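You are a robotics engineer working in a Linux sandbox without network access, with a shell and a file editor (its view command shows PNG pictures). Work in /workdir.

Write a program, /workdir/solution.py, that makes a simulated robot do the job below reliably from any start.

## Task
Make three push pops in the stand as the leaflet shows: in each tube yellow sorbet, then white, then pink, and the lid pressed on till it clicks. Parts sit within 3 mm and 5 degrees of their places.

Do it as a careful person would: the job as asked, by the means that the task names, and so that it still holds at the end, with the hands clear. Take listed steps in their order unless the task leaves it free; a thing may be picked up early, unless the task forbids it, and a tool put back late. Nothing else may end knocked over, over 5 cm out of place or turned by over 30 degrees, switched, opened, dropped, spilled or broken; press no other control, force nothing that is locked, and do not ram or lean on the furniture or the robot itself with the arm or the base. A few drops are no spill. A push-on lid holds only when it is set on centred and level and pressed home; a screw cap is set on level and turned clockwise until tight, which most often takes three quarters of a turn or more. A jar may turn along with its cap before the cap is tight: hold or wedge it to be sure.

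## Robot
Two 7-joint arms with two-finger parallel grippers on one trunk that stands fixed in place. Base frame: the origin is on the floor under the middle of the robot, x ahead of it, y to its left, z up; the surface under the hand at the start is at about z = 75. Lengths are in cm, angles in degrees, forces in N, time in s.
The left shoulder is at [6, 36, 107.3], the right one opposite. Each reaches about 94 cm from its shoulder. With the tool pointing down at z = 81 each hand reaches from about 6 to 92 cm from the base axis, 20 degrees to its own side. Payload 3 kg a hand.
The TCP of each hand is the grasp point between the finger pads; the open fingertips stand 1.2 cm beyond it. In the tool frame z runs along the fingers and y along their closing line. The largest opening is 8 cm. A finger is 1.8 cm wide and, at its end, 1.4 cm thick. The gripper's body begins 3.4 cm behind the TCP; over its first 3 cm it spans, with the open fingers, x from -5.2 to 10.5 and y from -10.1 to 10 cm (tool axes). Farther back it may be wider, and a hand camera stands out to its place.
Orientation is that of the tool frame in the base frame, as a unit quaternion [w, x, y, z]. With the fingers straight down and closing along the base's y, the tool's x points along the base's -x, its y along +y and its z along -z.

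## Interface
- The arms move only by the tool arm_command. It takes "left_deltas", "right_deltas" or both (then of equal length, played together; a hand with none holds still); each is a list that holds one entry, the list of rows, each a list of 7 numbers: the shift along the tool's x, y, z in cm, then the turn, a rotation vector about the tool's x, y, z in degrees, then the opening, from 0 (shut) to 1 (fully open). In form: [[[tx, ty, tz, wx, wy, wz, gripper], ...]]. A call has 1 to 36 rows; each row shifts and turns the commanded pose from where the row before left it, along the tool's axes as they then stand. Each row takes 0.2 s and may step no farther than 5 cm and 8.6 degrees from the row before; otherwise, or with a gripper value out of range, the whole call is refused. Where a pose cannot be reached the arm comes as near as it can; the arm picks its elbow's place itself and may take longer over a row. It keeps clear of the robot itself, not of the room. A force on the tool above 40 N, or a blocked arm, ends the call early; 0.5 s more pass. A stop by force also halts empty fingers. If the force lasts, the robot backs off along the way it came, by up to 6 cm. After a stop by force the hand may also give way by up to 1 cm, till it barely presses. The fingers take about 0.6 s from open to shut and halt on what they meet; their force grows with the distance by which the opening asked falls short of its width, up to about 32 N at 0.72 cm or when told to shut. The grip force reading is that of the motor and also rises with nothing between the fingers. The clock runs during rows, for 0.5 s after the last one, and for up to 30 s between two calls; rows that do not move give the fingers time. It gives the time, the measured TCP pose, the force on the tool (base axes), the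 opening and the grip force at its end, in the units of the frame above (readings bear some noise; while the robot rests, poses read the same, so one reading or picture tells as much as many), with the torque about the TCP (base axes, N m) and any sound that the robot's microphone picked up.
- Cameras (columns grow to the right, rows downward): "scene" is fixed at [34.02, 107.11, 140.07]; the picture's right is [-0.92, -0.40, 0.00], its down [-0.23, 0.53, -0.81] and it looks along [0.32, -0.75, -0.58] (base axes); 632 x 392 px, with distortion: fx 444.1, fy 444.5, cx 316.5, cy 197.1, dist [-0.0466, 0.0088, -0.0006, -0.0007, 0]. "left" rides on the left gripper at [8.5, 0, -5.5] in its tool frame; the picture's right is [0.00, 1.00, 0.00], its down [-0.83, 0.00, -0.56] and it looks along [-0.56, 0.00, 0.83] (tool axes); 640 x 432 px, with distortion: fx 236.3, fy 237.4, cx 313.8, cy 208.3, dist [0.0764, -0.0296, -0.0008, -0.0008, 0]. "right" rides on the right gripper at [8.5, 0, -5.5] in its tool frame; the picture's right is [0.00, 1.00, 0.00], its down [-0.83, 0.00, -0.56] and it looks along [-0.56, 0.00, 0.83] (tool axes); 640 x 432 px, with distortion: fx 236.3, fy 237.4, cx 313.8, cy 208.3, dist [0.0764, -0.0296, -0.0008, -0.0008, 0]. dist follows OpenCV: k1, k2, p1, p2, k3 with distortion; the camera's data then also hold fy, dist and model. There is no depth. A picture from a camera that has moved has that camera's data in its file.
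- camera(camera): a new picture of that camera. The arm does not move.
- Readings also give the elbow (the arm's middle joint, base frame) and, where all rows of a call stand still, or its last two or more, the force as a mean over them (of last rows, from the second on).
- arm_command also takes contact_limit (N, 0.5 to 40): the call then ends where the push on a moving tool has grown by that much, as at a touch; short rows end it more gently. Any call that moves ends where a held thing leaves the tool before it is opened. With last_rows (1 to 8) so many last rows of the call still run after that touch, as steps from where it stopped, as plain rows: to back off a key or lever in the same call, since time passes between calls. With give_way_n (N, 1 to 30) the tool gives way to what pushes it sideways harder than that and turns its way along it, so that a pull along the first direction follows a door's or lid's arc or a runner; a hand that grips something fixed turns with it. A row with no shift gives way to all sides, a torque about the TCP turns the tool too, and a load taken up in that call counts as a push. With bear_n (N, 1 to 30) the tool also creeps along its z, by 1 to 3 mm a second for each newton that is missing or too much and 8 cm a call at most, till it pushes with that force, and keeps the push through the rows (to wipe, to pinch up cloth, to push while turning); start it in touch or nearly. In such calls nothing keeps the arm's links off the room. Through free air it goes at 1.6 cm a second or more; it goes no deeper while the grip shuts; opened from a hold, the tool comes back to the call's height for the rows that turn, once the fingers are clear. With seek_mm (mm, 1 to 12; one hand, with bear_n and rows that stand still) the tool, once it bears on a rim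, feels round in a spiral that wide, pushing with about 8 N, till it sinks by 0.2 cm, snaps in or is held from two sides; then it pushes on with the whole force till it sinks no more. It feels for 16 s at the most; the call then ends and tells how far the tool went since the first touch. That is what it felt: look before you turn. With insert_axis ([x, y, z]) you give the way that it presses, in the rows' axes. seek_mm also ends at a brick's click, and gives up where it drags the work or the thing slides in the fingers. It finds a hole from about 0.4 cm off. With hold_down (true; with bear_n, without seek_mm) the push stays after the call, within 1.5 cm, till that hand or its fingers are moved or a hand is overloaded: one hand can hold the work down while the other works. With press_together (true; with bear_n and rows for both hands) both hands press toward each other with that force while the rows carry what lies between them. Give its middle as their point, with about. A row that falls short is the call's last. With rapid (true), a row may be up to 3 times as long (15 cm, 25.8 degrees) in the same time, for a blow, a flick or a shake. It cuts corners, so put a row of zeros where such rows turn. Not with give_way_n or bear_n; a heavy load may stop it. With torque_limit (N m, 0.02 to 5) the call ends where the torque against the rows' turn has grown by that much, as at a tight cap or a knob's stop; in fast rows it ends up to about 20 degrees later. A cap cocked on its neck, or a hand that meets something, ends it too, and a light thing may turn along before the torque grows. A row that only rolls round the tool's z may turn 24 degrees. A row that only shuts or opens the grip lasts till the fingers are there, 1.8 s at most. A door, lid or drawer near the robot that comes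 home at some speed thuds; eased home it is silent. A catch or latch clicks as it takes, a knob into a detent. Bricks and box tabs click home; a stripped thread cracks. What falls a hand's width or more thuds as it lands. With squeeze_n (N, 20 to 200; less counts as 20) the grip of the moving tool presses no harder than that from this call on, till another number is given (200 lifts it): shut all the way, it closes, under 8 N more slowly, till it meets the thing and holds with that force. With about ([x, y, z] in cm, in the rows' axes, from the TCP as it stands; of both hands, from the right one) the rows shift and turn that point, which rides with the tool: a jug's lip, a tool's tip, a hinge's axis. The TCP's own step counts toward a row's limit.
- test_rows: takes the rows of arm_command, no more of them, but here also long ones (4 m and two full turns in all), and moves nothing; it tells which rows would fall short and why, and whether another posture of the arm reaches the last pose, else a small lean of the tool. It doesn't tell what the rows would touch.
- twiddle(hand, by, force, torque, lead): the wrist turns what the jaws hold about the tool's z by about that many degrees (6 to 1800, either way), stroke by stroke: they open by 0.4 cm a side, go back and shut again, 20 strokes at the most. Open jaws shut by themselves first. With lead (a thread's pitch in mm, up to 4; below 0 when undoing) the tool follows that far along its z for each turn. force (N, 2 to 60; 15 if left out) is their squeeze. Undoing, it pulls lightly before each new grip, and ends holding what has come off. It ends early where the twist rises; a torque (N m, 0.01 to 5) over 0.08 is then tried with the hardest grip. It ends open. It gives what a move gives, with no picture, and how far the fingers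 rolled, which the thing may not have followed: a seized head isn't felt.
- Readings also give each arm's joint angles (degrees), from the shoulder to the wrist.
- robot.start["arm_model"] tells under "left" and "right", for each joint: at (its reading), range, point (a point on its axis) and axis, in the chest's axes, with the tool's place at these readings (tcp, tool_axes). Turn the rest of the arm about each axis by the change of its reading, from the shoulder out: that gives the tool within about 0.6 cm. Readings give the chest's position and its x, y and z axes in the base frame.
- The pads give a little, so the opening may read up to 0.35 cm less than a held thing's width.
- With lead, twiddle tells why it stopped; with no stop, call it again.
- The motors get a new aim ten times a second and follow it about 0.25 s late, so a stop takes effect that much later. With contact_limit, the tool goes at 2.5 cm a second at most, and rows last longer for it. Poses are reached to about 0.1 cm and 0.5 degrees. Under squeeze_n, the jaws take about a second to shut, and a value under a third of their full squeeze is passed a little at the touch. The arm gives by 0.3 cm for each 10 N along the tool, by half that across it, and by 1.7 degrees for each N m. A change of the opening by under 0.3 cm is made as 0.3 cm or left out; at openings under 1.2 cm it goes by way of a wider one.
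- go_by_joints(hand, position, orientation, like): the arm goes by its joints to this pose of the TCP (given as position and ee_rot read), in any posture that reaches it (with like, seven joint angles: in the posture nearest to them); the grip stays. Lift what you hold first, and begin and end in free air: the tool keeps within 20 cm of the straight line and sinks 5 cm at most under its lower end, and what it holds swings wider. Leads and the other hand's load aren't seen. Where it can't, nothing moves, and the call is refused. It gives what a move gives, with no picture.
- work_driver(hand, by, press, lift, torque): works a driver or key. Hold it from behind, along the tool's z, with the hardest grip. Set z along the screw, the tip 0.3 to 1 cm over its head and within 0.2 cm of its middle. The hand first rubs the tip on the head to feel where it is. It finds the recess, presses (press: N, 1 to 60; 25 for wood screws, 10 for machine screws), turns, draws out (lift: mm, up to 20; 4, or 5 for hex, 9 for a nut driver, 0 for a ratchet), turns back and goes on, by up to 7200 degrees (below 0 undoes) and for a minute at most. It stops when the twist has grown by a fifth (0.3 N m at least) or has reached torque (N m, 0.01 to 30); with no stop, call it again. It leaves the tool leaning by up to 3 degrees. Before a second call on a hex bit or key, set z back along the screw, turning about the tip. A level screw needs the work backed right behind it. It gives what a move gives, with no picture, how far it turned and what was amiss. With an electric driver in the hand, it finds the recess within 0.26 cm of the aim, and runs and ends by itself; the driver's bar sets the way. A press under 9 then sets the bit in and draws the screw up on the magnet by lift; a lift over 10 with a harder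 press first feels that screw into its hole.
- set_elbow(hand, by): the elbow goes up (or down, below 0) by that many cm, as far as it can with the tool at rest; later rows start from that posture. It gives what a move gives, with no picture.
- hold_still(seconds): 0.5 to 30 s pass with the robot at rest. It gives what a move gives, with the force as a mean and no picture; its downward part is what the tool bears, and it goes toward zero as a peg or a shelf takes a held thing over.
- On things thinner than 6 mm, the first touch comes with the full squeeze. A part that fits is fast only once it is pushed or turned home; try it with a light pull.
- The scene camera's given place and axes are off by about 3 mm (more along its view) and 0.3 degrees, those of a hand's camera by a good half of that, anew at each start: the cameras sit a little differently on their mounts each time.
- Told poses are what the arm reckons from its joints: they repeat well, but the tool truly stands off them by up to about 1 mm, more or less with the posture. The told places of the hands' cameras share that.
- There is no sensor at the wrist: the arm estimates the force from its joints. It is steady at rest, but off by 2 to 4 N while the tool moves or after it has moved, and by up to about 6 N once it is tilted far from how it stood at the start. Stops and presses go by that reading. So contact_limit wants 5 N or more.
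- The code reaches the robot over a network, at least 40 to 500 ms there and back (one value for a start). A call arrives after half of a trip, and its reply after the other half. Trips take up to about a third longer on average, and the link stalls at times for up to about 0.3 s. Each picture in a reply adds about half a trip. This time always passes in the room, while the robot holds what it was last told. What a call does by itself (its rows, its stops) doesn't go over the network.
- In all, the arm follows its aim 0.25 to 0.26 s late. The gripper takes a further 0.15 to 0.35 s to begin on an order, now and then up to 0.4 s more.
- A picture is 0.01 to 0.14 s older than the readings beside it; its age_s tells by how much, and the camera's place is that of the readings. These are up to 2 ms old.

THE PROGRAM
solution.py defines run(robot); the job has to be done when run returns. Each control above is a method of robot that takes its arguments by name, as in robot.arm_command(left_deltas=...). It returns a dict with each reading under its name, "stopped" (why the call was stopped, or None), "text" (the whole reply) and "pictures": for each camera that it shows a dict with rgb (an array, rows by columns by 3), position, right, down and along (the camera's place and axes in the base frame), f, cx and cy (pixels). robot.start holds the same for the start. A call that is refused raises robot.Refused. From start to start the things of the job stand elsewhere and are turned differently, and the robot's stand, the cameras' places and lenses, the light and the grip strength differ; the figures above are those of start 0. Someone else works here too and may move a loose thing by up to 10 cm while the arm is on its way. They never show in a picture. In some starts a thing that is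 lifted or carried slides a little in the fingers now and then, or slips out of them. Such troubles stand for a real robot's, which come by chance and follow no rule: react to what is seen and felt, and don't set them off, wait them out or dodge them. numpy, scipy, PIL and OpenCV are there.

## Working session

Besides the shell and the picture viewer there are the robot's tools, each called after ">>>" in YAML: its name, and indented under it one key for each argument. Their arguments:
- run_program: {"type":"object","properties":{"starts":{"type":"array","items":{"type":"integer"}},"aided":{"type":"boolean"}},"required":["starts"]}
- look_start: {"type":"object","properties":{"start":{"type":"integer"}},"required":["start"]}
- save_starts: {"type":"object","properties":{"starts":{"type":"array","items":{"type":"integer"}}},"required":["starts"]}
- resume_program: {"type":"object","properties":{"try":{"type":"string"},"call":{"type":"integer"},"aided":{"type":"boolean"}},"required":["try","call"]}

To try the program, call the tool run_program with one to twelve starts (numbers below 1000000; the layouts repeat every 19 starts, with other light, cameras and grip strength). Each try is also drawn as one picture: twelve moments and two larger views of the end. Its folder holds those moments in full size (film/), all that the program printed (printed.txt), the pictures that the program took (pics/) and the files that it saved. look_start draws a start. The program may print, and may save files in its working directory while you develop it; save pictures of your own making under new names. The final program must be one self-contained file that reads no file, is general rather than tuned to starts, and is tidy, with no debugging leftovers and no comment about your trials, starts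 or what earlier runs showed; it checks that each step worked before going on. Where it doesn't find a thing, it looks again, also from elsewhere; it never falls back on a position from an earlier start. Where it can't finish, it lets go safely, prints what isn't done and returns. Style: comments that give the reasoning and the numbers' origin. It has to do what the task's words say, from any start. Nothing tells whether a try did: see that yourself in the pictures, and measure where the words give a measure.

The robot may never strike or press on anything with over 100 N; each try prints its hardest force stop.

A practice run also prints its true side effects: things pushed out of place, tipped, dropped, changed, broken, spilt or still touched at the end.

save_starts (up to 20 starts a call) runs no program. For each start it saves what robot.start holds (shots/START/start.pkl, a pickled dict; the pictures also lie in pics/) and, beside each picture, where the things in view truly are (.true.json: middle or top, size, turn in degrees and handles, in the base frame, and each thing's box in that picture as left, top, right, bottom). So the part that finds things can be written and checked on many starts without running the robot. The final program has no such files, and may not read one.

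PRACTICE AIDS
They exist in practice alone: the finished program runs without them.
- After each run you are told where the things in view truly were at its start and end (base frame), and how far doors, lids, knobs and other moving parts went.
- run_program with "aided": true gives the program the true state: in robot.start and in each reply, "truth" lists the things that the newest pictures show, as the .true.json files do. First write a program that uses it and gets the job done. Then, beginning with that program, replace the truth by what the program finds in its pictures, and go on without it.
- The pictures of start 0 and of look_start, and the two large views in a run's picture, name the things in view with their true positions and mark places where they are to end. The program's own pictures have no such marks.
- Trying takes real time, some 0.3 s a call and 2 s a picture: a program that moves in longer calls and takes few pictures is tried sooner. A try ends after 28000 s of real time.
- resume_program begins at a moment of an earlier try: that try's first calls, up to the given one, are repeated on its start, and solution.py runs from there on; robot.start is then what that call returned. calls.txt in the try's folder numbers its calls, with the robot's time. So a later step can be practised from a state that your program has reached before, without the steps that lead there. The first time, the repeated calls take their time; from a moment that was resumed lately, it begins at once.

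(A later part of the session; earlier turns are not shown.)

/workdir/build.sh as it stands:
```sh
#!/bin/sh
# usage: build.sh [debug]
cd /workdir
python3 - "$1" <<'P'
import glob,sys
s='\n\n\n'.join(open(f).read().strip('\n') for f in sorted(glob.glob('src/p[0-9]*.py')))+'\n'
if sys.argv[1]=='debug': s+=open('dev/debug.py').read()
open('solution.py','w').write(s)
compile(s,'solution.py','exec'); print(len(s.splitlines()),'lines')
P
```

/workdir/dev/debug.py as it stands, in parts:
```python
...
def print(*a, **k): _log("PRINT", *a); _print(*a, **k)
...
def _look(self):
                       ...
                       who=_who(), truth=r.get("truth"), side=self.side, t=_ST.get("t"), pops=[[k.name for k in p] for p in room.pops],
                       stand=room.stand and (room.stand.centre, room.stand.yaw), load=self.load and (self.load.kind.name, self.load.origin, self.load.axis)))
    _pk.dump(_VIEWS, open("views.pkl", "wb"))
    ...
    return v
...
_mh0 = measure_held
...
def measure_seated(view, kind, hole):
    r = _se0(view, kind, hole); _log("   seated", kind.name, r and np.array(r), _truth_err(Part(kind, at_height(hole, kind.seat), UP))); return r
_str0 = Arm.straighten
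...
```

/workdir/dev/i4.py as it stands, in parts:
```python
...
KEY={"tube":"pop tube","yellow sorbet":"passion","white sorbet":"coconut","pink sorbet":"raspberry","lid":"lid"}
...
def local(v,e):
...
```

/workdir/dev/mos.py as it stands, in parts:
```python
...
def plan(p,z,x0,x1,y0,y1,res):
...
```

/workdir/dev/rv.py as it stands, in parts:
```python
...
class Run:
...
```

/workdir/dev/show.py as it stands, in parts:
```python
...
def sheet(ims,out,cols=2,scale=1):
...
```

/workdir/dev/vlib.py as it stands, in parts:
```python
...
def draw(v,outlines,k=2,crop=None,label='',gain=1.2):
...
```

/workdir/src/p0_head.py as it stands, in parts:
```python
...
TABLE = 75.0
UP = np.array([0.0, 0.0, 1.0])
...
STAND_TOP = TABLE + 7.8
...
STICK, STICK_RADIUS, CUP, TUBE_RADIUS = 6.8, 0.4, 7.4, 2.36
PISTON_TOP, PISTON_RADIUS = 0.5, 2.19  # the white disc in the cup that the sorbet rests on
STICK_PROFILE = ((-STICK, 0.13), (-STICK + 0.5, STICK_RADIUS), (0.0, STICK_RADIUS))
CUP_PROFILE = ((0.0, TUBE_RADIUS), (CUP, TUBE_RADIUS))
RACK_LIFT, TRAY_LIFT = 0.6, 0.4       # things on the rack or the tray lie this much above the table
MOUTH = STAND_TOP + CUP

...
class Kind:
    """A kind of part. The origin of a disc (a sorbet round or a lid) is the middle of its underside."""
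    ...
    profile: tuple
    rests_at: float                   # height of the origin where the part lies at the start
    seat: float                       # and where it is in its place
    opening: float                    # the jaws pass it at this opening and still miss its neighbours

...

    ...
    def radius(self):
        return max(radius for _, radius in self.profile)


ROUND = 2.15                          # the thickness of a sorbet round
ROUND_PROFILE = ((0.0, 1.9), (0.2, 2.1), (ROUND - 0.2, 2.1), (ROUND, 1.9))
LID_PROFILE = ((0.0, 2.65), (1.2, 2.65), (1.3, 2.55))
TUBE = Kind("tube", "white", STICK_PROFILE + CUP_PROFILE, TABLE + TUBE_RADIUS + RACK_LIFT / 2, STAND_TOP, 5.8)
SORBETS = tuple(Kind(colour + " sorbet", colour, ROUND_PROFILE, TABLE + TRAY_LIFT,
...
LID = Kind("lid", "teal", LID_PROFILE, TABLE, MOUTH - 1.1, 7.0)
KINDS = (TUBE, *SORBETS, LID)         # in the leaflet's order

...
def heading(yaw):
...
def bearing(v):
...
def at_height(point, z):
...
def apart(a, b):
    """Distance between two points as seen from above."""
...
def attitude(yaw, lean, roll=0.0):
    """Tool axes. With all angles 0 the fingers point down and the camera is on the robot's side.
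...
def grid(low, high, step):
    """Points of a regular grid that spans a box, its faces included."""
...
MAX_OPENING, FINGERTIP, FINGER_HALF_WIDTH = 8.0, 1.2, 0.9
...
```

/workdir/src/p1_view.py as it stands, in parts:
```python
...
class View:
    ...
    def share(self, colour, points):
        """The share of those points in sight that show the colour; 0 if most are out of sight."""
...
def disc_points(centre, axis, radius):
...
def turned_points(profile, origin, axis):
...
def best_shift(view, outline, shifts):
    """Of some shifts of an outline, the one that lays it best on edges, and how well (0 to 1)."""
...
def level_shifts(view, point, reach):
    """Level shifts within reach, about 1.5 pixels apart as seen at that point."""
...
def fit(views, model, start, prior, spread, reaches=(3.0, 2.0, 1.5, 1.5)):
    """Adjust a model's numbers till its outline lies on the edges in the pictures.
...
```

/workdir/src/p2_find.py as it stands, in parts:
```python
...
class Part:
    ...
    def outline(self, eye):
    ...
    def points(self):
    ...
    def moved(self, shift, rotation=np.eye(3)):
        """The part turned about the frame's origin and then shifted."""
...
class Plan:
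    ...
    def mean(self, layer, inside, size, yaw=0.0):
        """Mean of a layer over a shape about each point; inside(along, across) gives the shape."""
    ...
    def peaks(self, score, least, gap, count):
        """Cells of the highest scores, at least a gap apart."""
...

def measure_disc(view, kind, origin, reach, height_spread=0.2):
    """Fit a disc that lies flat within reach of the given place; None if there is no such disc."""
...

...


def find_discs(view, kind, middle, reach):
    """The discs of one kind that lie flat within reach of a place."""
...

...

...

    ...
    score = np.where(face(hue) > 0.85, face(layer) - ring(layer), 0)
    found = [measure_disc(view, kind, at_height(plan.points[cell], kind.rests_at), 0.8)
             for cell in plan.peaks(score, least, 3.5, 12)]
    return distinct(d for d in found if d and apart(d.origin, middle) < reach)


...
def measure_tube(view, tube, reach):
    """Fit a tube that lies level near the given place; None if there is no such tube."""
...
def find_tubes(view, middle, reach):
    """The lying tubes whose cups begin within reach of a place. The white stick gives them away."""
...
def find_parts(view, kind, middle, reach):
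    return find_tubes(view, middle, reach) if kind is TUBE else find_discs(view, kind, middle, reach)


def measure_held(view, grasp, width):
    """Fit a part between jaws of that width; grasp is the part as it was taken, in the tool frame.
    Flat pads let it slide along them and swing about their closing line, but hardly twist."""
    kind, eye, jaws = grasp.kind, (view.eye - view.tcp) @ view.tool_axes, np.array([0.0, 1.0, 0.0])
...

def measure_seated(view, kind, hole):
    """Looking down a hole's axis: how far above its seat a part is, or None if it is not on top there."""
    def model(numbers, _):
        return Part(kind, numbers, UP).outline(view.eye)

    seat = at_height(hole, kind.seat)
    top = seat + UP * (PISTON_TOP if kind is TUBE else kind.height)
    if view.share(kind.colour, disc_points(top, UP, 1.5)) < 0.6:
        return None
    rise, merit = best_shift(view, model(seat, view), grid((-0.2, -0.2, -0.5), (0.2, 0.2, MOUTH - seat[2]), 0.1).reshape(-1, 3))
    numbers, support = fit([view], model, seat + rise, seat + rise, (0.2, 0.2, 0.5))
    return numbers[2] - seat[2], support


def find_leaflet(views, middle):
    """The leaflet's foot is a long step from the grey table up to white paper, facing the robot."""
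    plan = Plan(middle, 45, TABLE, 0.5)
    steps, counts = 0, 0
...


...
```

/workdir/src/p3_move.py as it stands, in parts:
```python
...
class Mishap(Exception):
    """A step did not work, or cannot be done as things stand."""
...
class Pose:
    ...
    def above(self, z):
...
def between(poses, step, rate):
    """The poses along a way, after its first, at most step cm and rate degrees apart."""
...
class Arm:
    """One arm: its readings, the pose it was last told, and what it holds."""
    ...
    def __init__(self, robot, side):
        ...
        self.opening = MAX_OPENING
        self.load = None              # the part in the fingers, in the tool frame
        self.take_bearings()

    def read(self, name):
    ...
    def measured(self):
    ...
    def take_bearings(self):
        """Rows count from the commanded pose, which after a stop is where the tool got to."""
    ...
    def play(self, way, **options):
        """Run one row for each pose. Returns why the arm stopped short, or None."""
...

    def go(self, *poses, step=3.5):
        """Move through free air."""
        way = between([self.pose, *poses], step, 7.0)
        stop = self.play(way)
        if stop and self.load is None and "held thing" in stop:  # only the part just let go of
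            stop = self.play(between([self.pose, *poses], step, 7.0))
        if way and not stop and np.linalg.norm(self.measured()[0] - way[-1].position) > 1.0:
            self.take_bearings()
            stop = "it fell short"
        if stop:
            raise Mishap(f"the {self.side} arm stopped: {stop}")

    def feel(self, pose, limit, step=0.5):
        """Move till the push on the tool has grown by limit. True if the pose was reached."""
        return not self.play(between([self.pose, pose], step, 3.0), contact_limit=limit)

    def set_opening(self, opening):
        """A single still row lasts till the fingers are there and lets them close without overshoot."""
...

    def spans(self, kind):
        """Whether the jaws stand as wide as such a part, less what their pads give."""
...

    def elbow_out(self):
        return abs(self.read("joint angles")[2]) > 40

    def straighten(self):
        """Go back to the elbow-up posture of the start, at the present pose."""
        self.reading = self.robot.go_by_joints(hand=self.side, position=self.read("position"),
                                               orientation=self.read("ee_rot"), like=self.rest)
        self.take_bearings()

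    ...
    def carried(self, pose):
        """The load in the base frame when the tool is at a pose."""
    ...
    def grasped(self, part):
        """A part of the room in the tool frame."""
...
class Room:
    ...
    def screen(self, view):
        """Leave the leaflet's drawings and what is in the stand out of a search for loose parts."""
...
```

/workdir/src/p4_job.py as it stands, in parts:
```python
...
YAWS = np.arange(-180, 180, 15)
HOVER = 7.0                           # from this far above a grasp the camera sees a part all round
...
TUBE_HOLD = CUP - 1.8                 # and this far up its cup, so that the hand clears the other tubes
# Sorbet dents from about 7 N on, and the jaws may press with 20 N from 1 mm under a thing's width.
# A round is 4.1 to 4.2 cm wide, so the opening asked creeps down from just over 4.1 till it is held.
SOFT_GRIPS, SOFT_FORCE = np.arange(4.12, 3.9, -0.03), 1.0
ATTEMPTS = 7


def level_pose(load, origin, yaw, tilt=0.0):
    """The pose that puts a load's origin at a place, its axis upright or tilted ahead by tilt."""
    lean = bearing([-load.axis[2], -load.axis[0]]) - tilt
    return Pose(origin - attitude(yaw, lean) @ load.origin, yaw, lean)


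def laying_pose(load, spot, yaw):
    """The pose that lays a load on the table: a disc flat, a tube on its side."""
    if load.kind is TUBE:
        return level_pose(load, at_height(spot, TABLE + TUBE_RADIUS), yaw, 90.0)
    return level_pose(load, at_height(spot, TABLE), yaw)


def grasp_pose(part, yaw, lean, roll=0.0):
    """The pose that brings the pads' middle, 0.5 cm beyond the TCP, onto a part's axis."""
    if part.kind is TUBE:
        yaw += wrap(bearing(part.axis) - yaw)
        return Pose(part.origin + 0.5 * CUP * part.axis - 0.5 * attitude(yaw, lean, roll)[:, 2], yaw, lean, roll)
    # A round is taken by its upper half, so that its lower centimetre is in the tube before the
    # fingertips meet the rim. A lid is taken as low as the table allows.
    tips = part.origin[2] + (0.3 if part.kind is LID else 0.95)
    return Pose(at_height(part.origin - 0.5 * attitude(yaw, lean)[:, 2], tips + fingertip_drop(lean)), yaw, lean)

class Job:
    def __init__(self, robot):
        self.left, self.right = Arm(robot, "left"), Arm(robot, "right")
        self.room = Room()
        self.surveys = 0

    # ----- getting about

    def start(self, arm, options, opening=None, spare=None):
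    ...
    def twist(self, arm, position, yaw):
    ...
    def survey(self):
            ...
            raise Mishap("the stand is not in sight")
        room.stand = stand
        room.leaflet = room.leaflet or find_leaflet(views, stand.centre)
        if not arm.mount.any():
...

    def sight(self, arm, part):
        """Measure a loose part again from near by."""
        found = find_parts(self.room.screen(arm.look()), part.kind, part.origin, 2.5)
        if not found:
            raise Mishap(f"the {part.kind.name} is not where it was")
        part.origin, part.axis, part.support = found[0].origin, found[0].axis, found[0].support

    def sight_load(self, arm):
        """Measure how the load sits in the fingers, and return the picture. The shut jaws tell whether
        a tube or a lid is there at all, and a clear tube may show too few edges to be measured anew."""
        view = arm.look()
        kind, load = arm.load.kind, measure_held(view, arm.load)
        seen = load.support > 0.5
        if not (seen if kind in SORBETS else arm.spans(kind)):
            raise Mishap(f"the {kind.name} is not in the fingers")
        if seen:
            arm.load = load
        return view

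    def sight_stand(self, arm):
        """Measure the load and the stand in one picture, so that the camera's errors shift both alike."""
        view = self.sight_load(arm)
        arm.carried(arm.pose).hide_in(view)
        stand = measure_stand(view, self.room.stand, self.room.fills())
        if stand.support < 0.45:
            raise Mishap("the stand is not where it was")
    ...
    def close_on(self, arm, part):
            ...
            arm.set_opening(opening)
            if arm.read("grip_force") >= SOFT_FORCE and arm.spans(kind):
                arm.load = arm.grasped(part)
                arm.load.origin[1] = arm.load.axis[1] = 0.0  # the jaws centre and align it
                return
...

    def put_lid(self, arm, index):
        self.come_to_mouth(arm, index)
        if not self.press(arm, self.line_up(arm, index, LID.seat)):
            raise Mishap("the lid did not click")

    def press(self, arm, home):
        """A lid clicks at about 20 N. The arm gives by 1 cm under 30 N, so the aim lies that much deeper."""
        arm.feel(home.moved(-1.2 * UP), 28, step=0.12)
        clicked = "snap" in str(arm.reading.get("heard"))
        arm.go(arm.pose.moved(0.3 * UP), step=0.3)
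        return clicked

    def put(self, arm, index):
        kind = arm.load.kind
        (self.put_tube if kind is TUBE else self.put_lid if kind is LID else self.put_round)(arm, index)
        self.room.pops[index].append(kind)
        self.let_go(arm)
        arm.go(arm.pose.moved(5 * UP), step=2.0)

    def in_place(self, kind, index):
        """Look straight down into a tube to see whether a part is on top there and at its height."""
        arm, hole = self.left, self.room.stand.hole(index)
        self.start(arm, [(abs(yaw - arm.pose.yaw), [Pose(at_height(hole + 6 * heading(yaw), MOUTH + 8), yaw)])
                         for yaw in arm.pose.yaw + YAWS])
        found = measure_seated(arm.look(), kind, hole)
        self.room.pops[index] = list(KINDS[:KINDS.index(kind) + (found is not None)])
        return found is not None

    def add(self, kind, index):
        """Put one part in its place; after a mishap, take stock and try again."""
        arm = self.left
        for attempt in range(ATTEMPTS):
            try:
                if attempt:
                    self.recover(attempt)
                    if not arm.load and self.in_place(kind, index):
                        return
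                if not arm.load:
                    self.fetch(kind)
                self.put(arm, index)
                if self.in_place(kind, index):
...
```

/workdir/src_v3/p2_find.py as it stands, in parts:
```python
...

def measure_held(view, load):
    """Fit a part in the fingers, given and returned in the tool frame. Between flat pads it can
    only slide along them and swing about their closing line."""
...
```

```bash
cd /workdir && python3 - <<'E'
def sub(p,pairs):
    s=open(p).read()
    for a,b in pairs:
        if isinstance(a,tuple):
            i=s.index(a[0]); j=s.index(a[1],i) if a[1] else len(s); s=s[:i]+b+s[j:]
        else:
            assert s.count(a)==1,(a,s.count(a)); s=s.replace(a,b)
    open(p,'w').write(s)
open('dev/ed.py','w').write('''def sub(p,*pairs):
    p='/workdir/'+p; s=open(p).read()
    for a,b in pairs:
        if isinstance(a,tuple):
            i=s.index(a[0]); j=s.index(a[1],i) if a[1] else len(s); s=s[:i]+b+s[j:]
        else:
            assert s.count(a)==1,(a,s.count(a)); s=s.replace(a,b)
    open(p,'w').write(s)
''')
sub('src/p0_head.py',[
('''    rests_at: float                   # height of the origin where the part lies at the start
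    seat: float                       # and where it is in its place
''','''    lift: float                       # the rack or the tray may hold it this much above the table
    seat: float                       # the height of its origin when it is in its place
'''),
('''        return max(radius for _, radius in self.profile)
''','''        return max(radius for _, radius in self.profile)

    @property
    def rests_at(self):
        """The height of a loose part's origin, to within half its lift. Tubes lie on their sides."""
        return TABLE + self.lift / 2 + (self.radius if self is TUBE else 0.0)
'''),
("RACK_LIFT, TRAY_LIFT = 0.6, 0.4       # things on the rack or the tray lie this much above the table\n",""),
(('TUBE = Kind("tube"','KINDS = ('),'''TUBE = Kind("tube", "white", STICK_PROFILE + CUP_PROFILE, lift=0.6, seat=STAND_TOP, opening=5.8)
SORBETS = tuple(Kind(colour + " sorbet", colour, ROUND_PROFILE, lift=0.4,
                     seat=STAND_TOP + PISTON_TOP + layer * ROUND, opening=5.6)
                for layer, colour in enumerate(("yellow", "white", "pink")))
LID = Kind("lid", "teal", LID_PROFILE, lift=0.0, seat=MOUTH - 1.1, opening=7.0)
'''),
])
sub('src/p2_find.py',[
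(('def measure_disc','def find_discs'),'''def measure_disc(view, kind, place, reach):
    """Fit a disc that lies flat within reach of a place; None if there is no such disc."""
    def model(numbers, _):
        return Part(kind, numbers, UP).outline(view.eye)

    origin = at_height(place, kind.rests_at)
    start = origin + best_shift(view, model(origin, view), level_shifts(view, origin, reach))[0]
    found, support = fit([view], model, start, start, (2, 2, kind.lift / 2 + 0.02))
    face = disc_points(found + kind.height * UP, UP, kind.radius - 0.5)
    if support < 0.5 or view.share(kind.colour, face) < 0.85 or abs(found[2] - origin[2]) > 0.8:
        return None
    return Part(kind, found, UP, support)


'''),
('''    found = [measure_disc(view, kind, at_height(plan.points[cell], kind.rests_at), 0.8)
             for cell in plan.peaks(score, least, 3.5, 12)]
''','''    found = [measure_disc(view, kind, plan.points[cell], 0.8) for cell in plan.peaks(score, least, 3.5, 12)]
'''),
('''    return find_tubes(view, middle, reach) if kind is TUBE else find_discs(view, kind, middle, reach)
''','''    return find_tubes(view, middle, reach) if kind is TUBE else find_discs(view, kind, middle, reach)


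def measure_part(view, part, reach):
    return measure_tube(view, part, reach) if part.kind is TUBE else measure_disc(view, part.kind, part.origin, reach)
'''),
(('def measure_seated','def find_leaflet'),'''def measure_seated(view, kind, hole):
    """Seen down a hole's axis: how far above its seat a part is, or None if it is not on top there.
    The height shows in how large it looks."""
    def model(numbers, _):
        return Part(kind, numbers, UP).outline(view.eye)

    seat = at_height(hole, kind.seat)
    top = seat + UP * (PISTON_TOP if kind is TUBE else kind.height)
    if view.share(kind.colour, disc_points(top, UP, 1.5)) < 0.6:
        return None
    shifts = grid((-0.3, -0.3, -0.5), (0.3, 0.3, MOUTH - seat[2]), 0.1).reshape(-1, 3)
    start = seat + best_shift(view, model(seat, view), shifts)[0]
    found, support = fit([view], model, start, start, (0.2, 0.2, 0.5))
    return found[2] - seat[2] if support > 0.5 else np.inf


'''),
])
sub('src/p3_move.py',[
('''        self.load = None              # the part in the fingers, in the tool frame
''','''        self.grasp = self.load = None  # the part in the fingers, in the tool frame: as taken and as last seen
'''),
(('    def go(self, *poses','    def feel('),'''    def go(self, *poses, step=3.5):
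        """Move through free air."""
        way = between([self.pose, *poses], step, 7.0)
        stop = self.play(way)
        for _ in range(3):
            # A call also ends when the load has merely slid, or has just been let go of. Then carry on.
            if stop and "held thing" in stop and (self.load is None or self.holds(self.load.kind)):
                gaps = [np.linalg.norm(np.r_[pose.position - self.pose.position, pose.angles - self.pose.angles])
                        for pose in way]
                stop = self.play(between([self.pose, *way[np.argmin(gaps):]], step, 7.0))
        if way and not stop and np.linalg.norm(self.measured()[0] - way[-1].position) > 1.0:
            self.take_bearings()
            stop = "it fell short"
        if stop:
            raise Mishap(f"the {self.side} arm stopped: {stop}")

'''),
(('    def spans(','    def elbow_out'),'''    def holds(self, kind, force=0.3):
        """Whether the jaws press, and stand as wide as such a part, less what their pads give.
        Empty jaws at rest read up to 0.2 N."""
        return self.read("grip_force") >= force and abs(self.read("gripper_width") - 2 * kind.radius) < 0.4

'''),
('''        self.reading = self.robot.go_by_joints(hand=self.side, position=self.read("position"),
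                                               orientation=self.read("ee_rot"), like=self.rest)
''','''        with suppress(self.robot.Refused):
            self.reading = self.robot.go_by_joints(hand=self.side, position=self.read("position"),
                                                   orientation=self.read("ee_rot"), like=self.rest)
'''),
])
sub('src/p4_job.py',[
(('# Sorbet dents','def grasp_pose'),'''# Sorbet dents from about 7 N on, and the jaws may press with 20 N from 1 mm under a thing's width.
# A round is 4.1 to 4.2 cm wide, so the opening asked creeps down till the jaws press just enough:
# with 0.6 N each pad alone bears twice its weight.
SOFT_GRIPS, SOFT_FORCE = np.arange(4.18, 3.9, -0.03), 0.6
ATTEMPTS = 7


def upright_lean(load):
    return bearing([-load.axis[2], -load.axis[0]])


def level_pose(load, origin, yaw, tilt=0.0):
    """The pose that puts a load's origin at a place, its axis upright or tilted ahead by tilt."""
    roll = 0.0 if tilt else np.degrees(np.arctan(-load.axis[1] / load.axis[2]))
    lean = upright_lean(load) - tilt
    return Pose(origin - attitude(yaw, lean, roll) @ load.origin, yaw, lean, roll)


def laying_pose(load, spot, yaw):
    """The pose that lays a load on the table: a tube on its side, a disc flat. A disc that has swung
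    too far for the wrist is set on its edge, so little tilted that it tips flat."""
    if load.kind is TUBE:
        return level_pose(load, at_height(spot, TABLE + TUBE_RADIUS), yaw, 90.0)
    tilt = upright_lean(load) - np.clip(upright_lean(load), -38, 30)
    return level_pose(load, at_height(spot, TABLE + load.kind.radius * heading(abs(tilt))[1]), yaw, tilt)


'''),
('''        self.left, self.right = Arm(robot, "left"), Arm(robot, "right")
        self.room = Room()
        self.surveys = 0
''','''        self.left, self.right = Arm(robot, "left"), Arm(robot, "right")
        self.troubles = Mishap, robot.Refused
        self.room = Room()
        self.surveys = 0
        self.clicked = set()          # the places whose lids were heard to click
'''),
('''        room.stand = stand
        room.leaflet''','''        if not room.stand and apart(stand.hole(0), arm.shoulder) > apart(stand.hole(2), arm.shoulder):
            stand.yaw += 180          # near its shoulder the arm has the fewest attitudes, so that end comes first
        room.stand = stand
        room.leaflet'''),
(('    def sight(self','    def sight_stand'),'''    def sight(self, arm, part):
        """Measure a loose part again from near by."""
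        found = measure_part(self.room.screen(arm.look()), part, 1.2)
        if not found:
            raise Mishap(f"the {part.kind.name} is not where it was")
        part.origin, part.axis = found.origin, found.axis

    def sight_load(self, arm):
        """Measure how the load sits in the fingers, and return the picture."""
        view = arm.look()
        kind, load = arm.load.kind, measure_held(view, arm.grasp, arm.read("gripper_width"))
        # Shut jaws tell whether a tube or a lid is there. The light grip on a round tells less.
        core = turned_points(((0.5, 1.2), (ROUND - 0.5, 1.2)), load.origin, load.axis) @ view.tool_axes.T + view.tcp
        if kind in SORBETS and load.support > 0.55 and view.share(kind.colour, core) > 0.8:
            arm.load = load
        elif not arm.holds(kind):
            arm.load = None
            raise Mishap(f"the {kind.name} has slipped out of the fingers")
        elif kind in SORBETS:
            raise Mishap(f"the {kind.name} sits badly in the fingers")
        else:
            arm.load = load
        return view

'''),
('''            if arm.read("grip_force") >= SOFT_FORCE and arm.spans(kind):
                arm.load = arm.grasped(part)
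''','''            if arm.holds(kind, SOFT_FORCE):
                arm.grasp = arm.load = arm.grasped(part)
'''),
(('    def put_lid',None),'''    def put_lid(self, arm, index):
        self.come_to_mouth(arm, index)
        self.press(arm, index, self.line_up(arm, index, LID.seat))
        if index not in self.clicked:
            self.sight_load(arm)
            if arm.carried(arm.pose).origin[2] > MOUTH - 0.3:
                raise Mishap("the lid did not go over the rim")

    def press(self, arm, index, home):
        """A lid clicks at about 20 N. The arm gives by 1 cm under 30 N, so the aim lies that much deeper."""
        arm.feel(home.moved(-1.2 * UP), 28, step=0.12)
        if "snap" in str(arm.reading.get("heard")):
            self.clicked.add(index)
        arm.take_bearings()
        arm.go(arm.pose.moved(0.1 * UP), step=0.3)

    def press_again(self, arm, index):
        """Press with the shut fingertips on the middle of a lid that lies on its tube."""
        home = at_height(self.room.stand.hole(index), LID.seat + LID.height + FINGERTIP)
        arm.set_opening(0.0)
        options = [(self.twist(arm, home, yaw), [Pose(home + 3 * UP, yaw), Pose(home, yaw)]) for yaw in YAWS]
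        over, home = self.start(arm, options, spare=home)
        self.press(arm, index, home)
        arm.go(over)
        arm.set_opening(LID.opening)

    def put(self, arm, index):
        kind = arm.load.kind
        (self.put_tube if kind is TUBE else self.put_lid if kind is LID else self.put_round)(arm, index)
        self.room.pops[index].append(kind)
        self.let_go(arm)
        arm.go(arm.pose.moved(5 * UP), step=2.0)

    def rise(self, kind, index):
        """Look straight down into a tube: how far above its seat the part is, or None if it is not there."""
        arm, hole = self.left, self.room.stand.hole(index)
        self.start(arm, [(abs(yaw - arm.pose.yaw), [Pose(at_height(hole + 6 * heading(yaw), MOUTH + 8), yaw)])
                         for yaw in arm.pose.yaw + YAWS])
        rise = measure_seated(arm.look(), kind, hole)
        self.room.pops[index] = list(KINDS[:KINDS.index(kind) + (rise is not None)])
        return rise

    def in_place(self, kind, index):
        rise = self.rise(kind, index)
        if kind is LID and rise is not None and rise < 1.5 and index not in self.clicked:
            self.press_again(self.left, index)
            rise = self.rise(kind, index)
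        if rise is not None and rise > 0.5:  # heights are measured to about 0.3 cm
            raise Mishap("it is not all the way down")
        return rise is not None

    # ----- the whole job

    def withdraw(self, arm):
        """Straight up is the one way that is free wherever the hand has stopped."""
        arm.go(arm.pose.above(min(arm.pose.position[2] + HOVER, MOUTH + 8)), step=1.5)

    def take_stock(self, keep_load):
        """Get the hands clear and look at everything anew. A load that is not kept is laid down, so
        that the next attempt begins with a fresh grasp."""
        arm = self.left
        for each in (self.right, arm):
            self.withdraw(each)
            if each.load:
                with suppress(Mishap):
                    self.sight_load(each)
        if self.right.load:
            self.set_down(self.right)
        self.park(self.right)
        self.survey()
        if arm.load and not keep_load:
            self.set_down(arm)

    def add(self, kind, index):
        """Put one part in its place; after a mishap, take stock and try again. True if it is there."""
        arm = self.left
        for attempt in range(ATTEMPTS):
            try:
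                if attempt or arm.load or not self.room.loose:
                    self.take_stock(keep_load=attempt % 2 == 1)
                if attempt and not arm.load and self.in_place(kind, index):
                    return True
                if not arm.load:
                    self.fetch(kind)
                self.put(arm, index)
                if self.in_place(kind, index):
                    return True
                raise Mishap("it is not in its place")
            except self.troubles as trouble:
                print(f"{kind.name} for place {index + 1}, attempt {attempt + 1}: {trouble}")
        return False

    def make_pops(self):
        """Follow the leaflet step by step. A pop that cannot be continued is left as it is."""
        going = [0, 1, 2]
        for kind in KINDS:
            for index in list(going):
                if not self.add(kind, index):
                    going.remove(index)
                    print(f"Not done: pop {index + 1} lacks its {kind.name} and what follows.")

    def clear_hands(self):
        for arm in (self.right, self.left):
            for step in (self.withdraw, self.set_down, self.park):
                if arm.load or step != self.set_down:
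                    with suppress(*self.troubles):
                        step(arm)


def run(robot):
    job = Job(robot)
    job.make_pops()
    job.clear_hands()
'''),
])
sub('dev/debug.py',[
("def measure_held(view, load):\n    r = _mh0(view, load);","def measure_held(view, load, w):\n    r = _mh0(view, load, w);"),
("r and np.array(r)","r and round(r, 2)"),
("load=self.load and (self.load.kind.name, self.load.origin, self.load.axis)))","load=self.load and (self.load.kind.name, self.load.origin, self.load.axis), grasp=self.load and (self.grasp.origin, self.grasp.axis), force=self.read('grip_force')))"),
])
E
./build.sh debug; sed -n 1,60p dev/dry.py
```

```text
1611 lines
"""Kinematic dry run with perception replaced by the truth."""
import sys,pickle,os,time,numpy as np
sys.path.insert(0,'/workdir'); from truth import truth
os.makedirs('/tmp/dry',exist_ok=True); LEAF=pickle.load(open('/workdir/dev/leaf.pkl','rb')); os.chdir('/tmp/dry')
exec(compile(open('/workdir/solution.py').read(),'solution.py','exec'))
class Fake:
    class Refused(Exception): pass
    def __init__(s,n):
        s.start=pickle.load(open(f'/workdir/shots/{n}/start.pkl','rb')); s.st=dict(s.start); s.calls=0
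    def arm_command(s,**kw):
        s.calls+=1; st=s.st=dict(s.st)
        for h in ('left','right'):
            for rows in kw.get(h+'_deltas',[]):
                assert 1<=len(rows)<=36
                q=st[h+'_ee_rot']; R=Rotation.from_quat([*q[1:],q[0]]).as_matrix(); p=np.array(st[h+'_position'])
                for r in rows:
                    assert np.linalg.norm(r[:3])<=5 and np.linalg.norm(r[3:6])<=8.6,r
                    p=p+R@r[:3]; R=R@turn(r[3:6],1); st['time']+=max(.2,np.linalg.norm(r[:3])/2.5*('contact_limit' in kw))
                q=Rotation.from_matrix(R).as_quat(); st[h+'_ee_rot']=[q[3],*q[:3]]; st[h+'_position']=p; st[h+'_gripper_width']=r[6]*8 or 5.2; st[h+'_grip_force']=5; st['heard']=['snap']; st['time']+=.8
        return st
    def test_rows(s,**kw): return {}
    def camera(s,camera): return dict(pictures={camera:s.start['pictures'][camera]})
KEY={"tube":"pop tube","yellow sorbet":"passion","white sorbet":"coconut","pink sorbet":"raspberry","lid":"lid"}
def survey(self):
    room=self.room; st=[t for t in T if 'stand' in t['name']][0]
    if room.stand: raise SystemExit('second survey')
    room.stand=Stand(at_height(st['centre'],STAND_TOP),st['yaw'])
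    for k in KINDS:
        for t in T:
            if KEY[k.name] in t['name']:
                c=np.array(t['centre']); a=heading(t['yaw']+90)
                room.loose.append(Part(k,c-.3*a,a) if k is TUBE else Part(k,at_height(c,k.rests_at),UP))
    room.leaflet=Leaflet(*LEAF[N%19]) if N%19 in LEAF else Leaflet(np.array([max(82,max(p.origin[0] for p in room.loose if abs(p.origin[1]-st['centre'][1])<22)+5),st['centre'][1],75.]),0)
    plan=Plan([58,36],60,TABLE,.5); P=plan.points.reshape(-1,3); ok=(room.distance(P+UP)>2.5)&(P[:,0]>33)&(P[:,1]<86)&(P[:,1]>-15)
    room.bare=plan,ndimage.distance_transform_edt(ok.reshape(plan.points.shape[:2]))*plan.step
Job.survey=survey; Job.sight=lambda s,a,p:None; Job.sight_load=lambda s,a:None; Job.sight_stand=lambda s,a:None
measure_hole=lambda v,c:c
measure_seated=lambda v,k,h:(0,1); Arm.spans=lambda s,k:True
_ch=Room.choose
def choose(s,arm,options,opening,spare=None):
    w,p=_ch(s,arm,options,opening,spare); who=sys._getframe(2).f_code.co_name
    if who in('take','come_over','regrasp_tube','set_down'):
        g=p[-1] if who!='regrasp_tube' else p[2]
        OUT.append('%s%s%.0f/%.0f%s'%(arm.side[0]*(arm.side=='right'),{'take':'T','come_over':'>','regrasp_tube':'R(%.0f,%.0f)'%tuple(g.position[:2]),'set_down':'H(%.0f,%.0f)'%tuple(g.position[:2])}[who],g.yaw-arm.azimuth(g.position),g.lean,('r%.0f'%g.roll if g.roll else '')+('!%.1f'%c if (c:=s.clearance(arm,[p[0],*between(p,2,12)],opening,spare))<.8 else '')))
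    return w,p
Room.choose=choose
_p=print
for N in map(int,sys.argv[1:]):
    T=truth(N); OUT=[]; r=Fake(N); t0=time.time()
    print=lambda *a,**k: OUT.append('['+' '.join(map(str,a))+']') if not str(a[0]).startswith(('  lid','cpu')) else None
    try: run(r)
    except SystemExit as e: OUT.append(str(e))
    _p(N,'t %.0f calls %d cpu %.0f'%(r.st['time'],r.calls,time.time()-t0),*[o for o in OUT if not (o[0] in 'T>' and o.endswith('/0') and abs(float(o[1:].split('/')[0]))<50)])
```

```bash
cd /workdir/dev && python3 - <<'E'
from ed import sub
sub('src/p4_job.py',
(('    def take_stock','        arm = self.left'),'''    def take_stock(self, keep):
        """Get the hands clear and look at everything anew. A load that is not of the kind to keep is
        laid down, so that the next attempt begins with a fresh grasp."""
'''),
("        if arm.load and not keep_load:","        if arm.load and arm.load.kind is not keep:"),
("self.take_stock(keep_load=attempt % 2 == 1)","self.take_stock(keep=kind if attempt % 2 else None)"),
(('    def clear_hands','def run('),'''    def clear_hands(self):
        for arm in (self.right, self.left):
            with suppress(*self.troubles):
                self.withdraw(arm)
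                if arm.load:
                    self.set_down(arm)
            with suppress(*self.troubles):
                self.park(arm)


'''))
sub('dev/dry.py',("measure_seated=lambda v,k,h:(0,1); Arm.spans=lambda s,k:True","measure_seated=lambda v,k,h:0; Arm.holds=lambda s,k,f=0:True"),
("    for k in KINDS:\n","    if apart(room.stand.hole(0),self.left.shoulder)>apart(room.stand.hole(2),self.left.shoulder): room.stand.yaw+=180\n    for k in KINDS:\n"))
E
cd .. && ./build.sh && (python3 dev/dry.py 1 3 5 7 9 | cut -c1-60 & python3 dev/dry.py 2 4 6 8 10 | cut -c1-60; wait) 2>&1 | tail -12; ./build.sh debug
cd dev; cat > k1.py <<'E'
# sight on recorded views
from i4 import *
K={k.name:k for k in KINDS}; R=collections.defaultdict(list); rng=np.random.default_rng(0)
for n in sys.argv[1:]:
    r=Run(n)
    for i,d in enumerate(r.V):
        if not d['who'].startswith('sight<'): continue
        v=r.view(i); tip=v.tcp
        T=[t for t in v.truth if 'stand' not in t['name'] and t['centre'][2]<80]; t=min(T,key=lambda t:apart(t['centre'],tip))
        k=[K[a] for a,b in KEY.items() if b in t['name']][0]; c=np.array(t['centre'])
        if apart(c,tip)>(5 if k is TUBE else 1.5): continue
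        a=heading(t['yaw']+90) if k is TUBE else UP
        o=c-a*(k.profile[0][0]+k.height)/2
        p=measure_part(v,Part(k,o+np.r_[rng.uniform(-.4,.4,2),0],a),1.2)
        if not p: print(n,i,k.name,'None'); continue
        e=local(v,p.origin-o); R[n,k.name[:4],d['side'][0]].append([*e,p.support])
        if np.abs(e).max()>.3: print(n,i,k.name,e.round(2),round(p.support,2))
for k,e in sorted(R.items()):
    e=np.array(e); print(*k,len(e),'mean',e.mean(0).round(2),'sd',e.std(0).round(2))
E
python3 k1.py 021_start0 021_start2 021_start8
```

```text
1521 lines
1 t 377 calls 212 cpu 8 R(50,73)-0/-48 >-43/42 R(50,73)-0/-4
3 t 376 calls 212 cpu 8 R(50,73)0/-48 >-48/42 R(54,69)-0/-48
5 t 374 calls 212 cpu 7 R(54,66)0/-48 >-49/42 R(54,66)0/-48 
7 t 371 calls 212 cpu 8 R(51,63)0/-48 >34/42 R(55,68)27/-48 
9 t 372 calls 212 cpu 7 R(51,60)-0/-48 >-45/42 R(54,66)0/-48
2 t 383 calls 212 cpu 11 R(51,66)-0/-48 >-90/42 T-30/0r-14 R
4 t 377 calls 212 cpu 10 R(60,56)0/-48 >-81/42 T-18/10!0.5 R
6 t 385 calls 212 cpu 10 R(57,59)-0/-48 >32/42 R(57,59)-0/-4
8 t 398 calls 225 cpu 11 R(50,73)0/-48 >36/42 R(50,73)0/-48 
10 t 373 calls 212 cpu 11 R(51,60)0/-48 >33/42 R(50,69)0/-48
1613 lines
021_start8 132 lid None
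021_start8 133 lid None
021_start8 141 lid None
021_start8 142 lid None
021_start8 150 lid None
021_start8 151 lid None
021_start8 159 lid None
021_start8 160 lid None
021_start8 168 lid None
021_start8 169 lid None
021_start8 177 lid None
021_start8 178 lid None
021_start8 186 lid None
021_start8 187 lid None
021_start0 pink l 6 mean [ 0.03 -0.04 -0.02  0.83] sd [0.02 0.03 0.02 0.03]
021_start0 tube l 8 mean [ 0.05 -0.03  0.05  0.66] sd [0.01 0.03 0.04 0.06]
021_start0 whit l 10 mean [ 0.09 -0.03 -0.03  0.92] sd [0.02 0.04 0.03 0.05]
021_start0 yell l 8 mean [ 0.06 -0.02 -0.04  0.86] sd [0.03 0.04 0.03 0.03]
021_start2 lid l 7 mean [-0.14  0.13 -0.04  0.77] sd [0.08 0.04 0.01 0.11]
021_start2 pink l 6 mean [-0.06  0.07 -0.01  0.85] sd [0.03 0.04 0.03 0.03]
021_start2 tube l 6 mean [-0.14  0.07  0.1   0.69] sd [0.03 0.05 0.05 0.03]
021_start2 whit l 6 mean [-0.09  0.12 -0.05  0.94] sd [0.03 0.02 0.03 0.03]
021_start2 yell l 6 mean [-0.06  0.11 -0.04  0.9 ] sd [0.03 0.04 0.03 0.02]
021_start8 lid l 4 mean [-0.03 -0.02 -0.04  0.76] sd [0.03 0.01 0.   0.02]
021_start8 pink l 6 mean [ 0.01 -0.03 -0.01  0.82] sd [0.02 0.05 0.01 0.03]
021_start8 tube l 6 mean [-0.06 -0.02  0.07  0.63] sd [0.05 0.04 0.09 0.03]
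021_start8 whit l 6 mean [ 0.01 -0.01 -0.    0.91] sd [0.02 0.03 0.02 0.03]
021_start8 yell l 7 mean [ 0.01 -0.01 -0.04  0.88] sd [0.02 0.07 0.03 0.03]
```

```bash
cd /workdir/dev; cat > k2.py <<'E'
from i4 import *
r=Run('021_start8'); ims=[]
for i in (132,133):
    v=r.view(i); t=min([t for t in v.truth if 'lid' in t['name']],key=lambda t:apart(t['centre'],v.tcp)); o=at_height(t['centre'],75)
    model=lambda n,_:Part(LID,n,UP).outline(v.eye)
    s=o+best_shift(v,model(o,v),level_shifts(v,o,1.2))[0]
    for sp in (.02,.2):
        f,su=fit([v],model,s,s,(2,2,sp)); print(i,sp,(s-o).round(2),(f-o).round(2),round(su,2),v.share('teal',disc_points(f+1.3*UP,UP,2.15)))
    ims.append(draw(v,[model(o,v)],3,(500,400))); ims.append(draw(v,[model(f,v)],3,(500,400)))
sheet(ims,'a',cols=4)
E
python3 k2.py
```

```text
132 0.02 [-0.43 -0.34  0.  ] [-0.4  -0.27 -0.01] 0.42 1.0
132 0.2 [-0.43 -0.34  0.  ] [-0.24 -0.19 -0.25] 0.83 1.0
133 0.02 [-1.2 -0.4  0. ] [-1.24 -0.44 -0.  ] 0.28 0.8541666666666666
133 0.2 [-1.2 -0.4  0. ] [-1.18 -0.44 -0.04] 0.32 0.875
```

View /workdir/view/a.png

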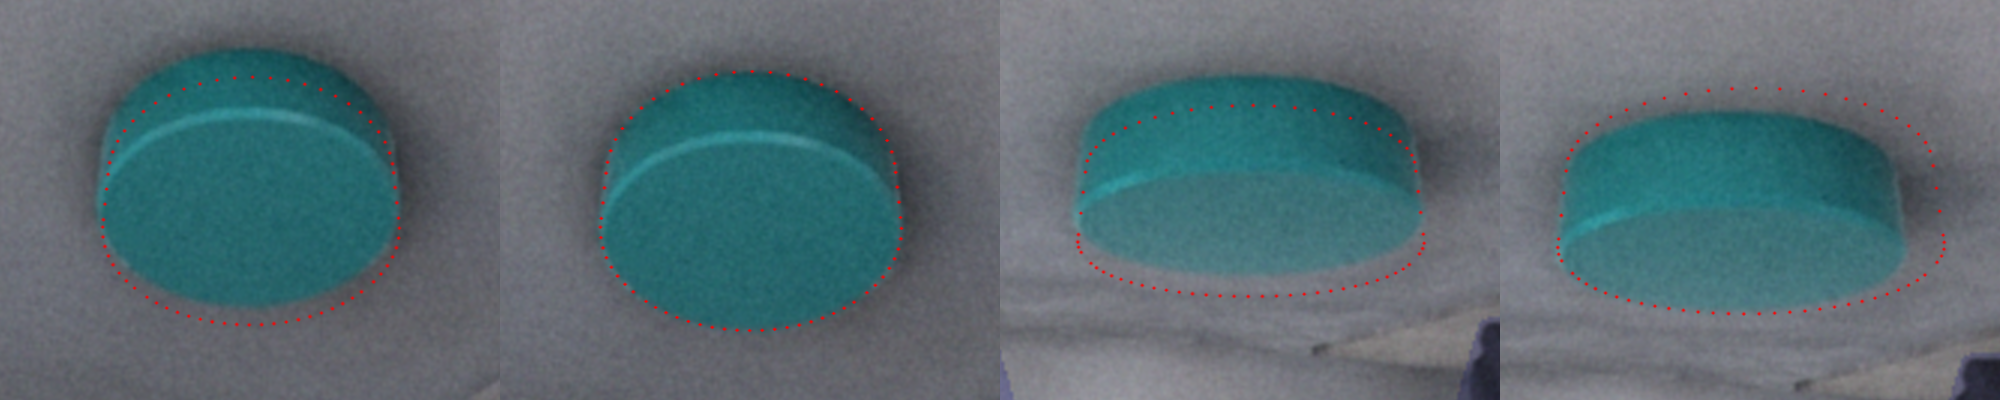

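```bash
cd /workdir/dev && python3 - <<'E'
from ed import sub
sub('src/p2_find.py',
(('def measure_disc','def find_discs'),'''def measure_disc(view, kind, place, reach):
    """Fit a disc that lies flat within reach of a place; None if there is no such disc. The tray and
    the camera's own error each leave its height open by some 2 mm."""
    def model(numbers, _):
        return Part(kind, numbers, UP).outline(view.eye)

    origin = at_height(place, kind.rests_at)
    shifts = np.concatenate([level_shifts(view, origin, reach) + rise * UP for rise in (-0.4, -0.2, 0, 0.2, 0.4)])
    start = origin + best_shift(view, model(origin, view), shifts)[0]
    found, support = fit([view], model, start, at_height(start, origin[2]), (2, 2, 0.2))
    face = disc_points(found + kind.height * UP, UP, kind.radius - 0.5)
    if support < 0.5 or view.share(kind.colour, face) < 0.7 or abs(found[2] - origin[2]) > 0.8:
        return None
    return Part(kind, at_height(found, max(found[2], TABLE)), UP, support)


'''))
E
python3 k1.py 021_start0 021_start2 021_start8 | grep -v -e tube -e pink; cd ..; ./build.sh debug; ls dev/g*.py; head -30 dev/g8.py
```

```text
021_start8 132 lid [-0.31 -0.05 -0.05] 0.83
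021_start8 150 lid [-0.31 -0.07 -0.05] 0.86
021_start8 159 lid [-0.31 -0.07 -0.05] 0.85
021_start8 168 lid [-0.3  -0.03 -0.05] 0.84
021_start0 whit l 10 mean [ 0.09 -0.03 -0.02  0.92] sd [0.02 0.03 0.02 0.05]
021_start0 yell l 8 mean [ 0.06 -0.02 -0.04  0.86] sd [0.04 0.04 0.03 0.03]
021_start2 lid l 7 mean [-0.19  0.12  0.04  0.83] sd [0.04 0.04 0.07 0.02]
021_start2 whit l 6 mean [-0.09  0.12 -0.05  0.94] sd [0.03 0.02 0.03 0.03]
021_start2 yell l 6 mean [-0.06  0.11 -0.04  0.9 ] sd [0.03 0.04 0.03 0.02]
021_start8 lid l 4 mean [-0.08 -0.02  0.05  0.78] sd [0.03 0.01 0.02 0.  ]
021_start8 lid r 14 mean [-0.27 -0.04 -0.05  0.81] sd [0.03 0.01 0.   0.05]
021_start8 whit l 6 mean [ 0.01 -0.01 -0.01  0.91] sd [0.02 0.03 0.02 0.03]
021_start8 yell l 7 mean [ 0.01 -0.01 -0.04  0.88] sd [0.02 0.07 0.03 0.03]
1615 lines
dev/g1.py
dev/g2.py
dev/g3.py
dev/g4.py
dev/g5.py
dev/g6.py
dev/g7.py
dev/g8.py
dev/geo.py
from g5 import *
ims=[]
def held(run,tag,outline,o,a,play):
    v=xview(run,tag,M0); t0=time.time()
    O,A,s=measure_held(v,outline,v.tcp+v.R@o,v.R@a,play)
    print(tag,'o',(O-v.tcp)@v.R-o,'tilt %.1f'%np.degrees(np.arcsin(np.cross(a,A@v.R)[1])),'s %.2f %.1fs'%(s,time.time()-t0)); ims.append(draw(v,[outline(O,A,v.eye)],1,(260,400),tag))
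R=attitude(0,-48); o=np.array([46.2-51.9,0,0])@R; a=np.array([1.,0,0])@R
for t in ('t5','t6','t7','t8','t9','t10'): held('004_start0',t,tube_outline,o,a,(.3,.1,.3,1))
held('004_start0','t12',tube_outline,o,a,(.3,.1,.3,1))
ro=lambda o,a,e:turned_outline(ROUND_PROFILE,o,a,e,60)
for t in ('r1_1','r1_2','r1_3','r1_4','r2_2','r2_3','r2_4','r1_7'): held('004_start0',t,ro,np.array([0,0,2.15]),np.array([0,0,-1.]),(.2,.1,.1,1))
lo=lambda o,a,e:turned_outline(LID.profile,o,a,e,60)
for t in ('l1','l2','l3'): held('007_start0',t,lo,np.array([0,0,1.5]),np.array([0,0,-1.]),(.2,.1,.1,1))
for i in range(3):
    v=xview('004_start0','r%d_7'%i,M0); S=measure_stand(v,Stand(np.array([58.9,37,82.8]),53),[1,0,0]); print('stand',S.centre,S.yaw,S.support)
    o=S.hole(0)+UP*(.5+2.15*i); k=SORBETS[i]
    n,sup=fit([v],lambda n,_:turned_outline(k.profile,n,UP,v.eye,60),o,o,(.1,.1,.3)); f=disc_points(n+2.15*UP,UP,1.6)
    print(n-o,sup,v.share(k.colour,f),np.median(v.read(v.hue,v.project(f)),0))
    ims.append(draw(v,[stand_outline(S.centre,S.yaw,[1,0,0],v.eye),turned_outline(k.profile,n,UP,v.eye,60)],1.5,(260,400),'in%d'%i))
sheet(ims,'a',cols=7)
```

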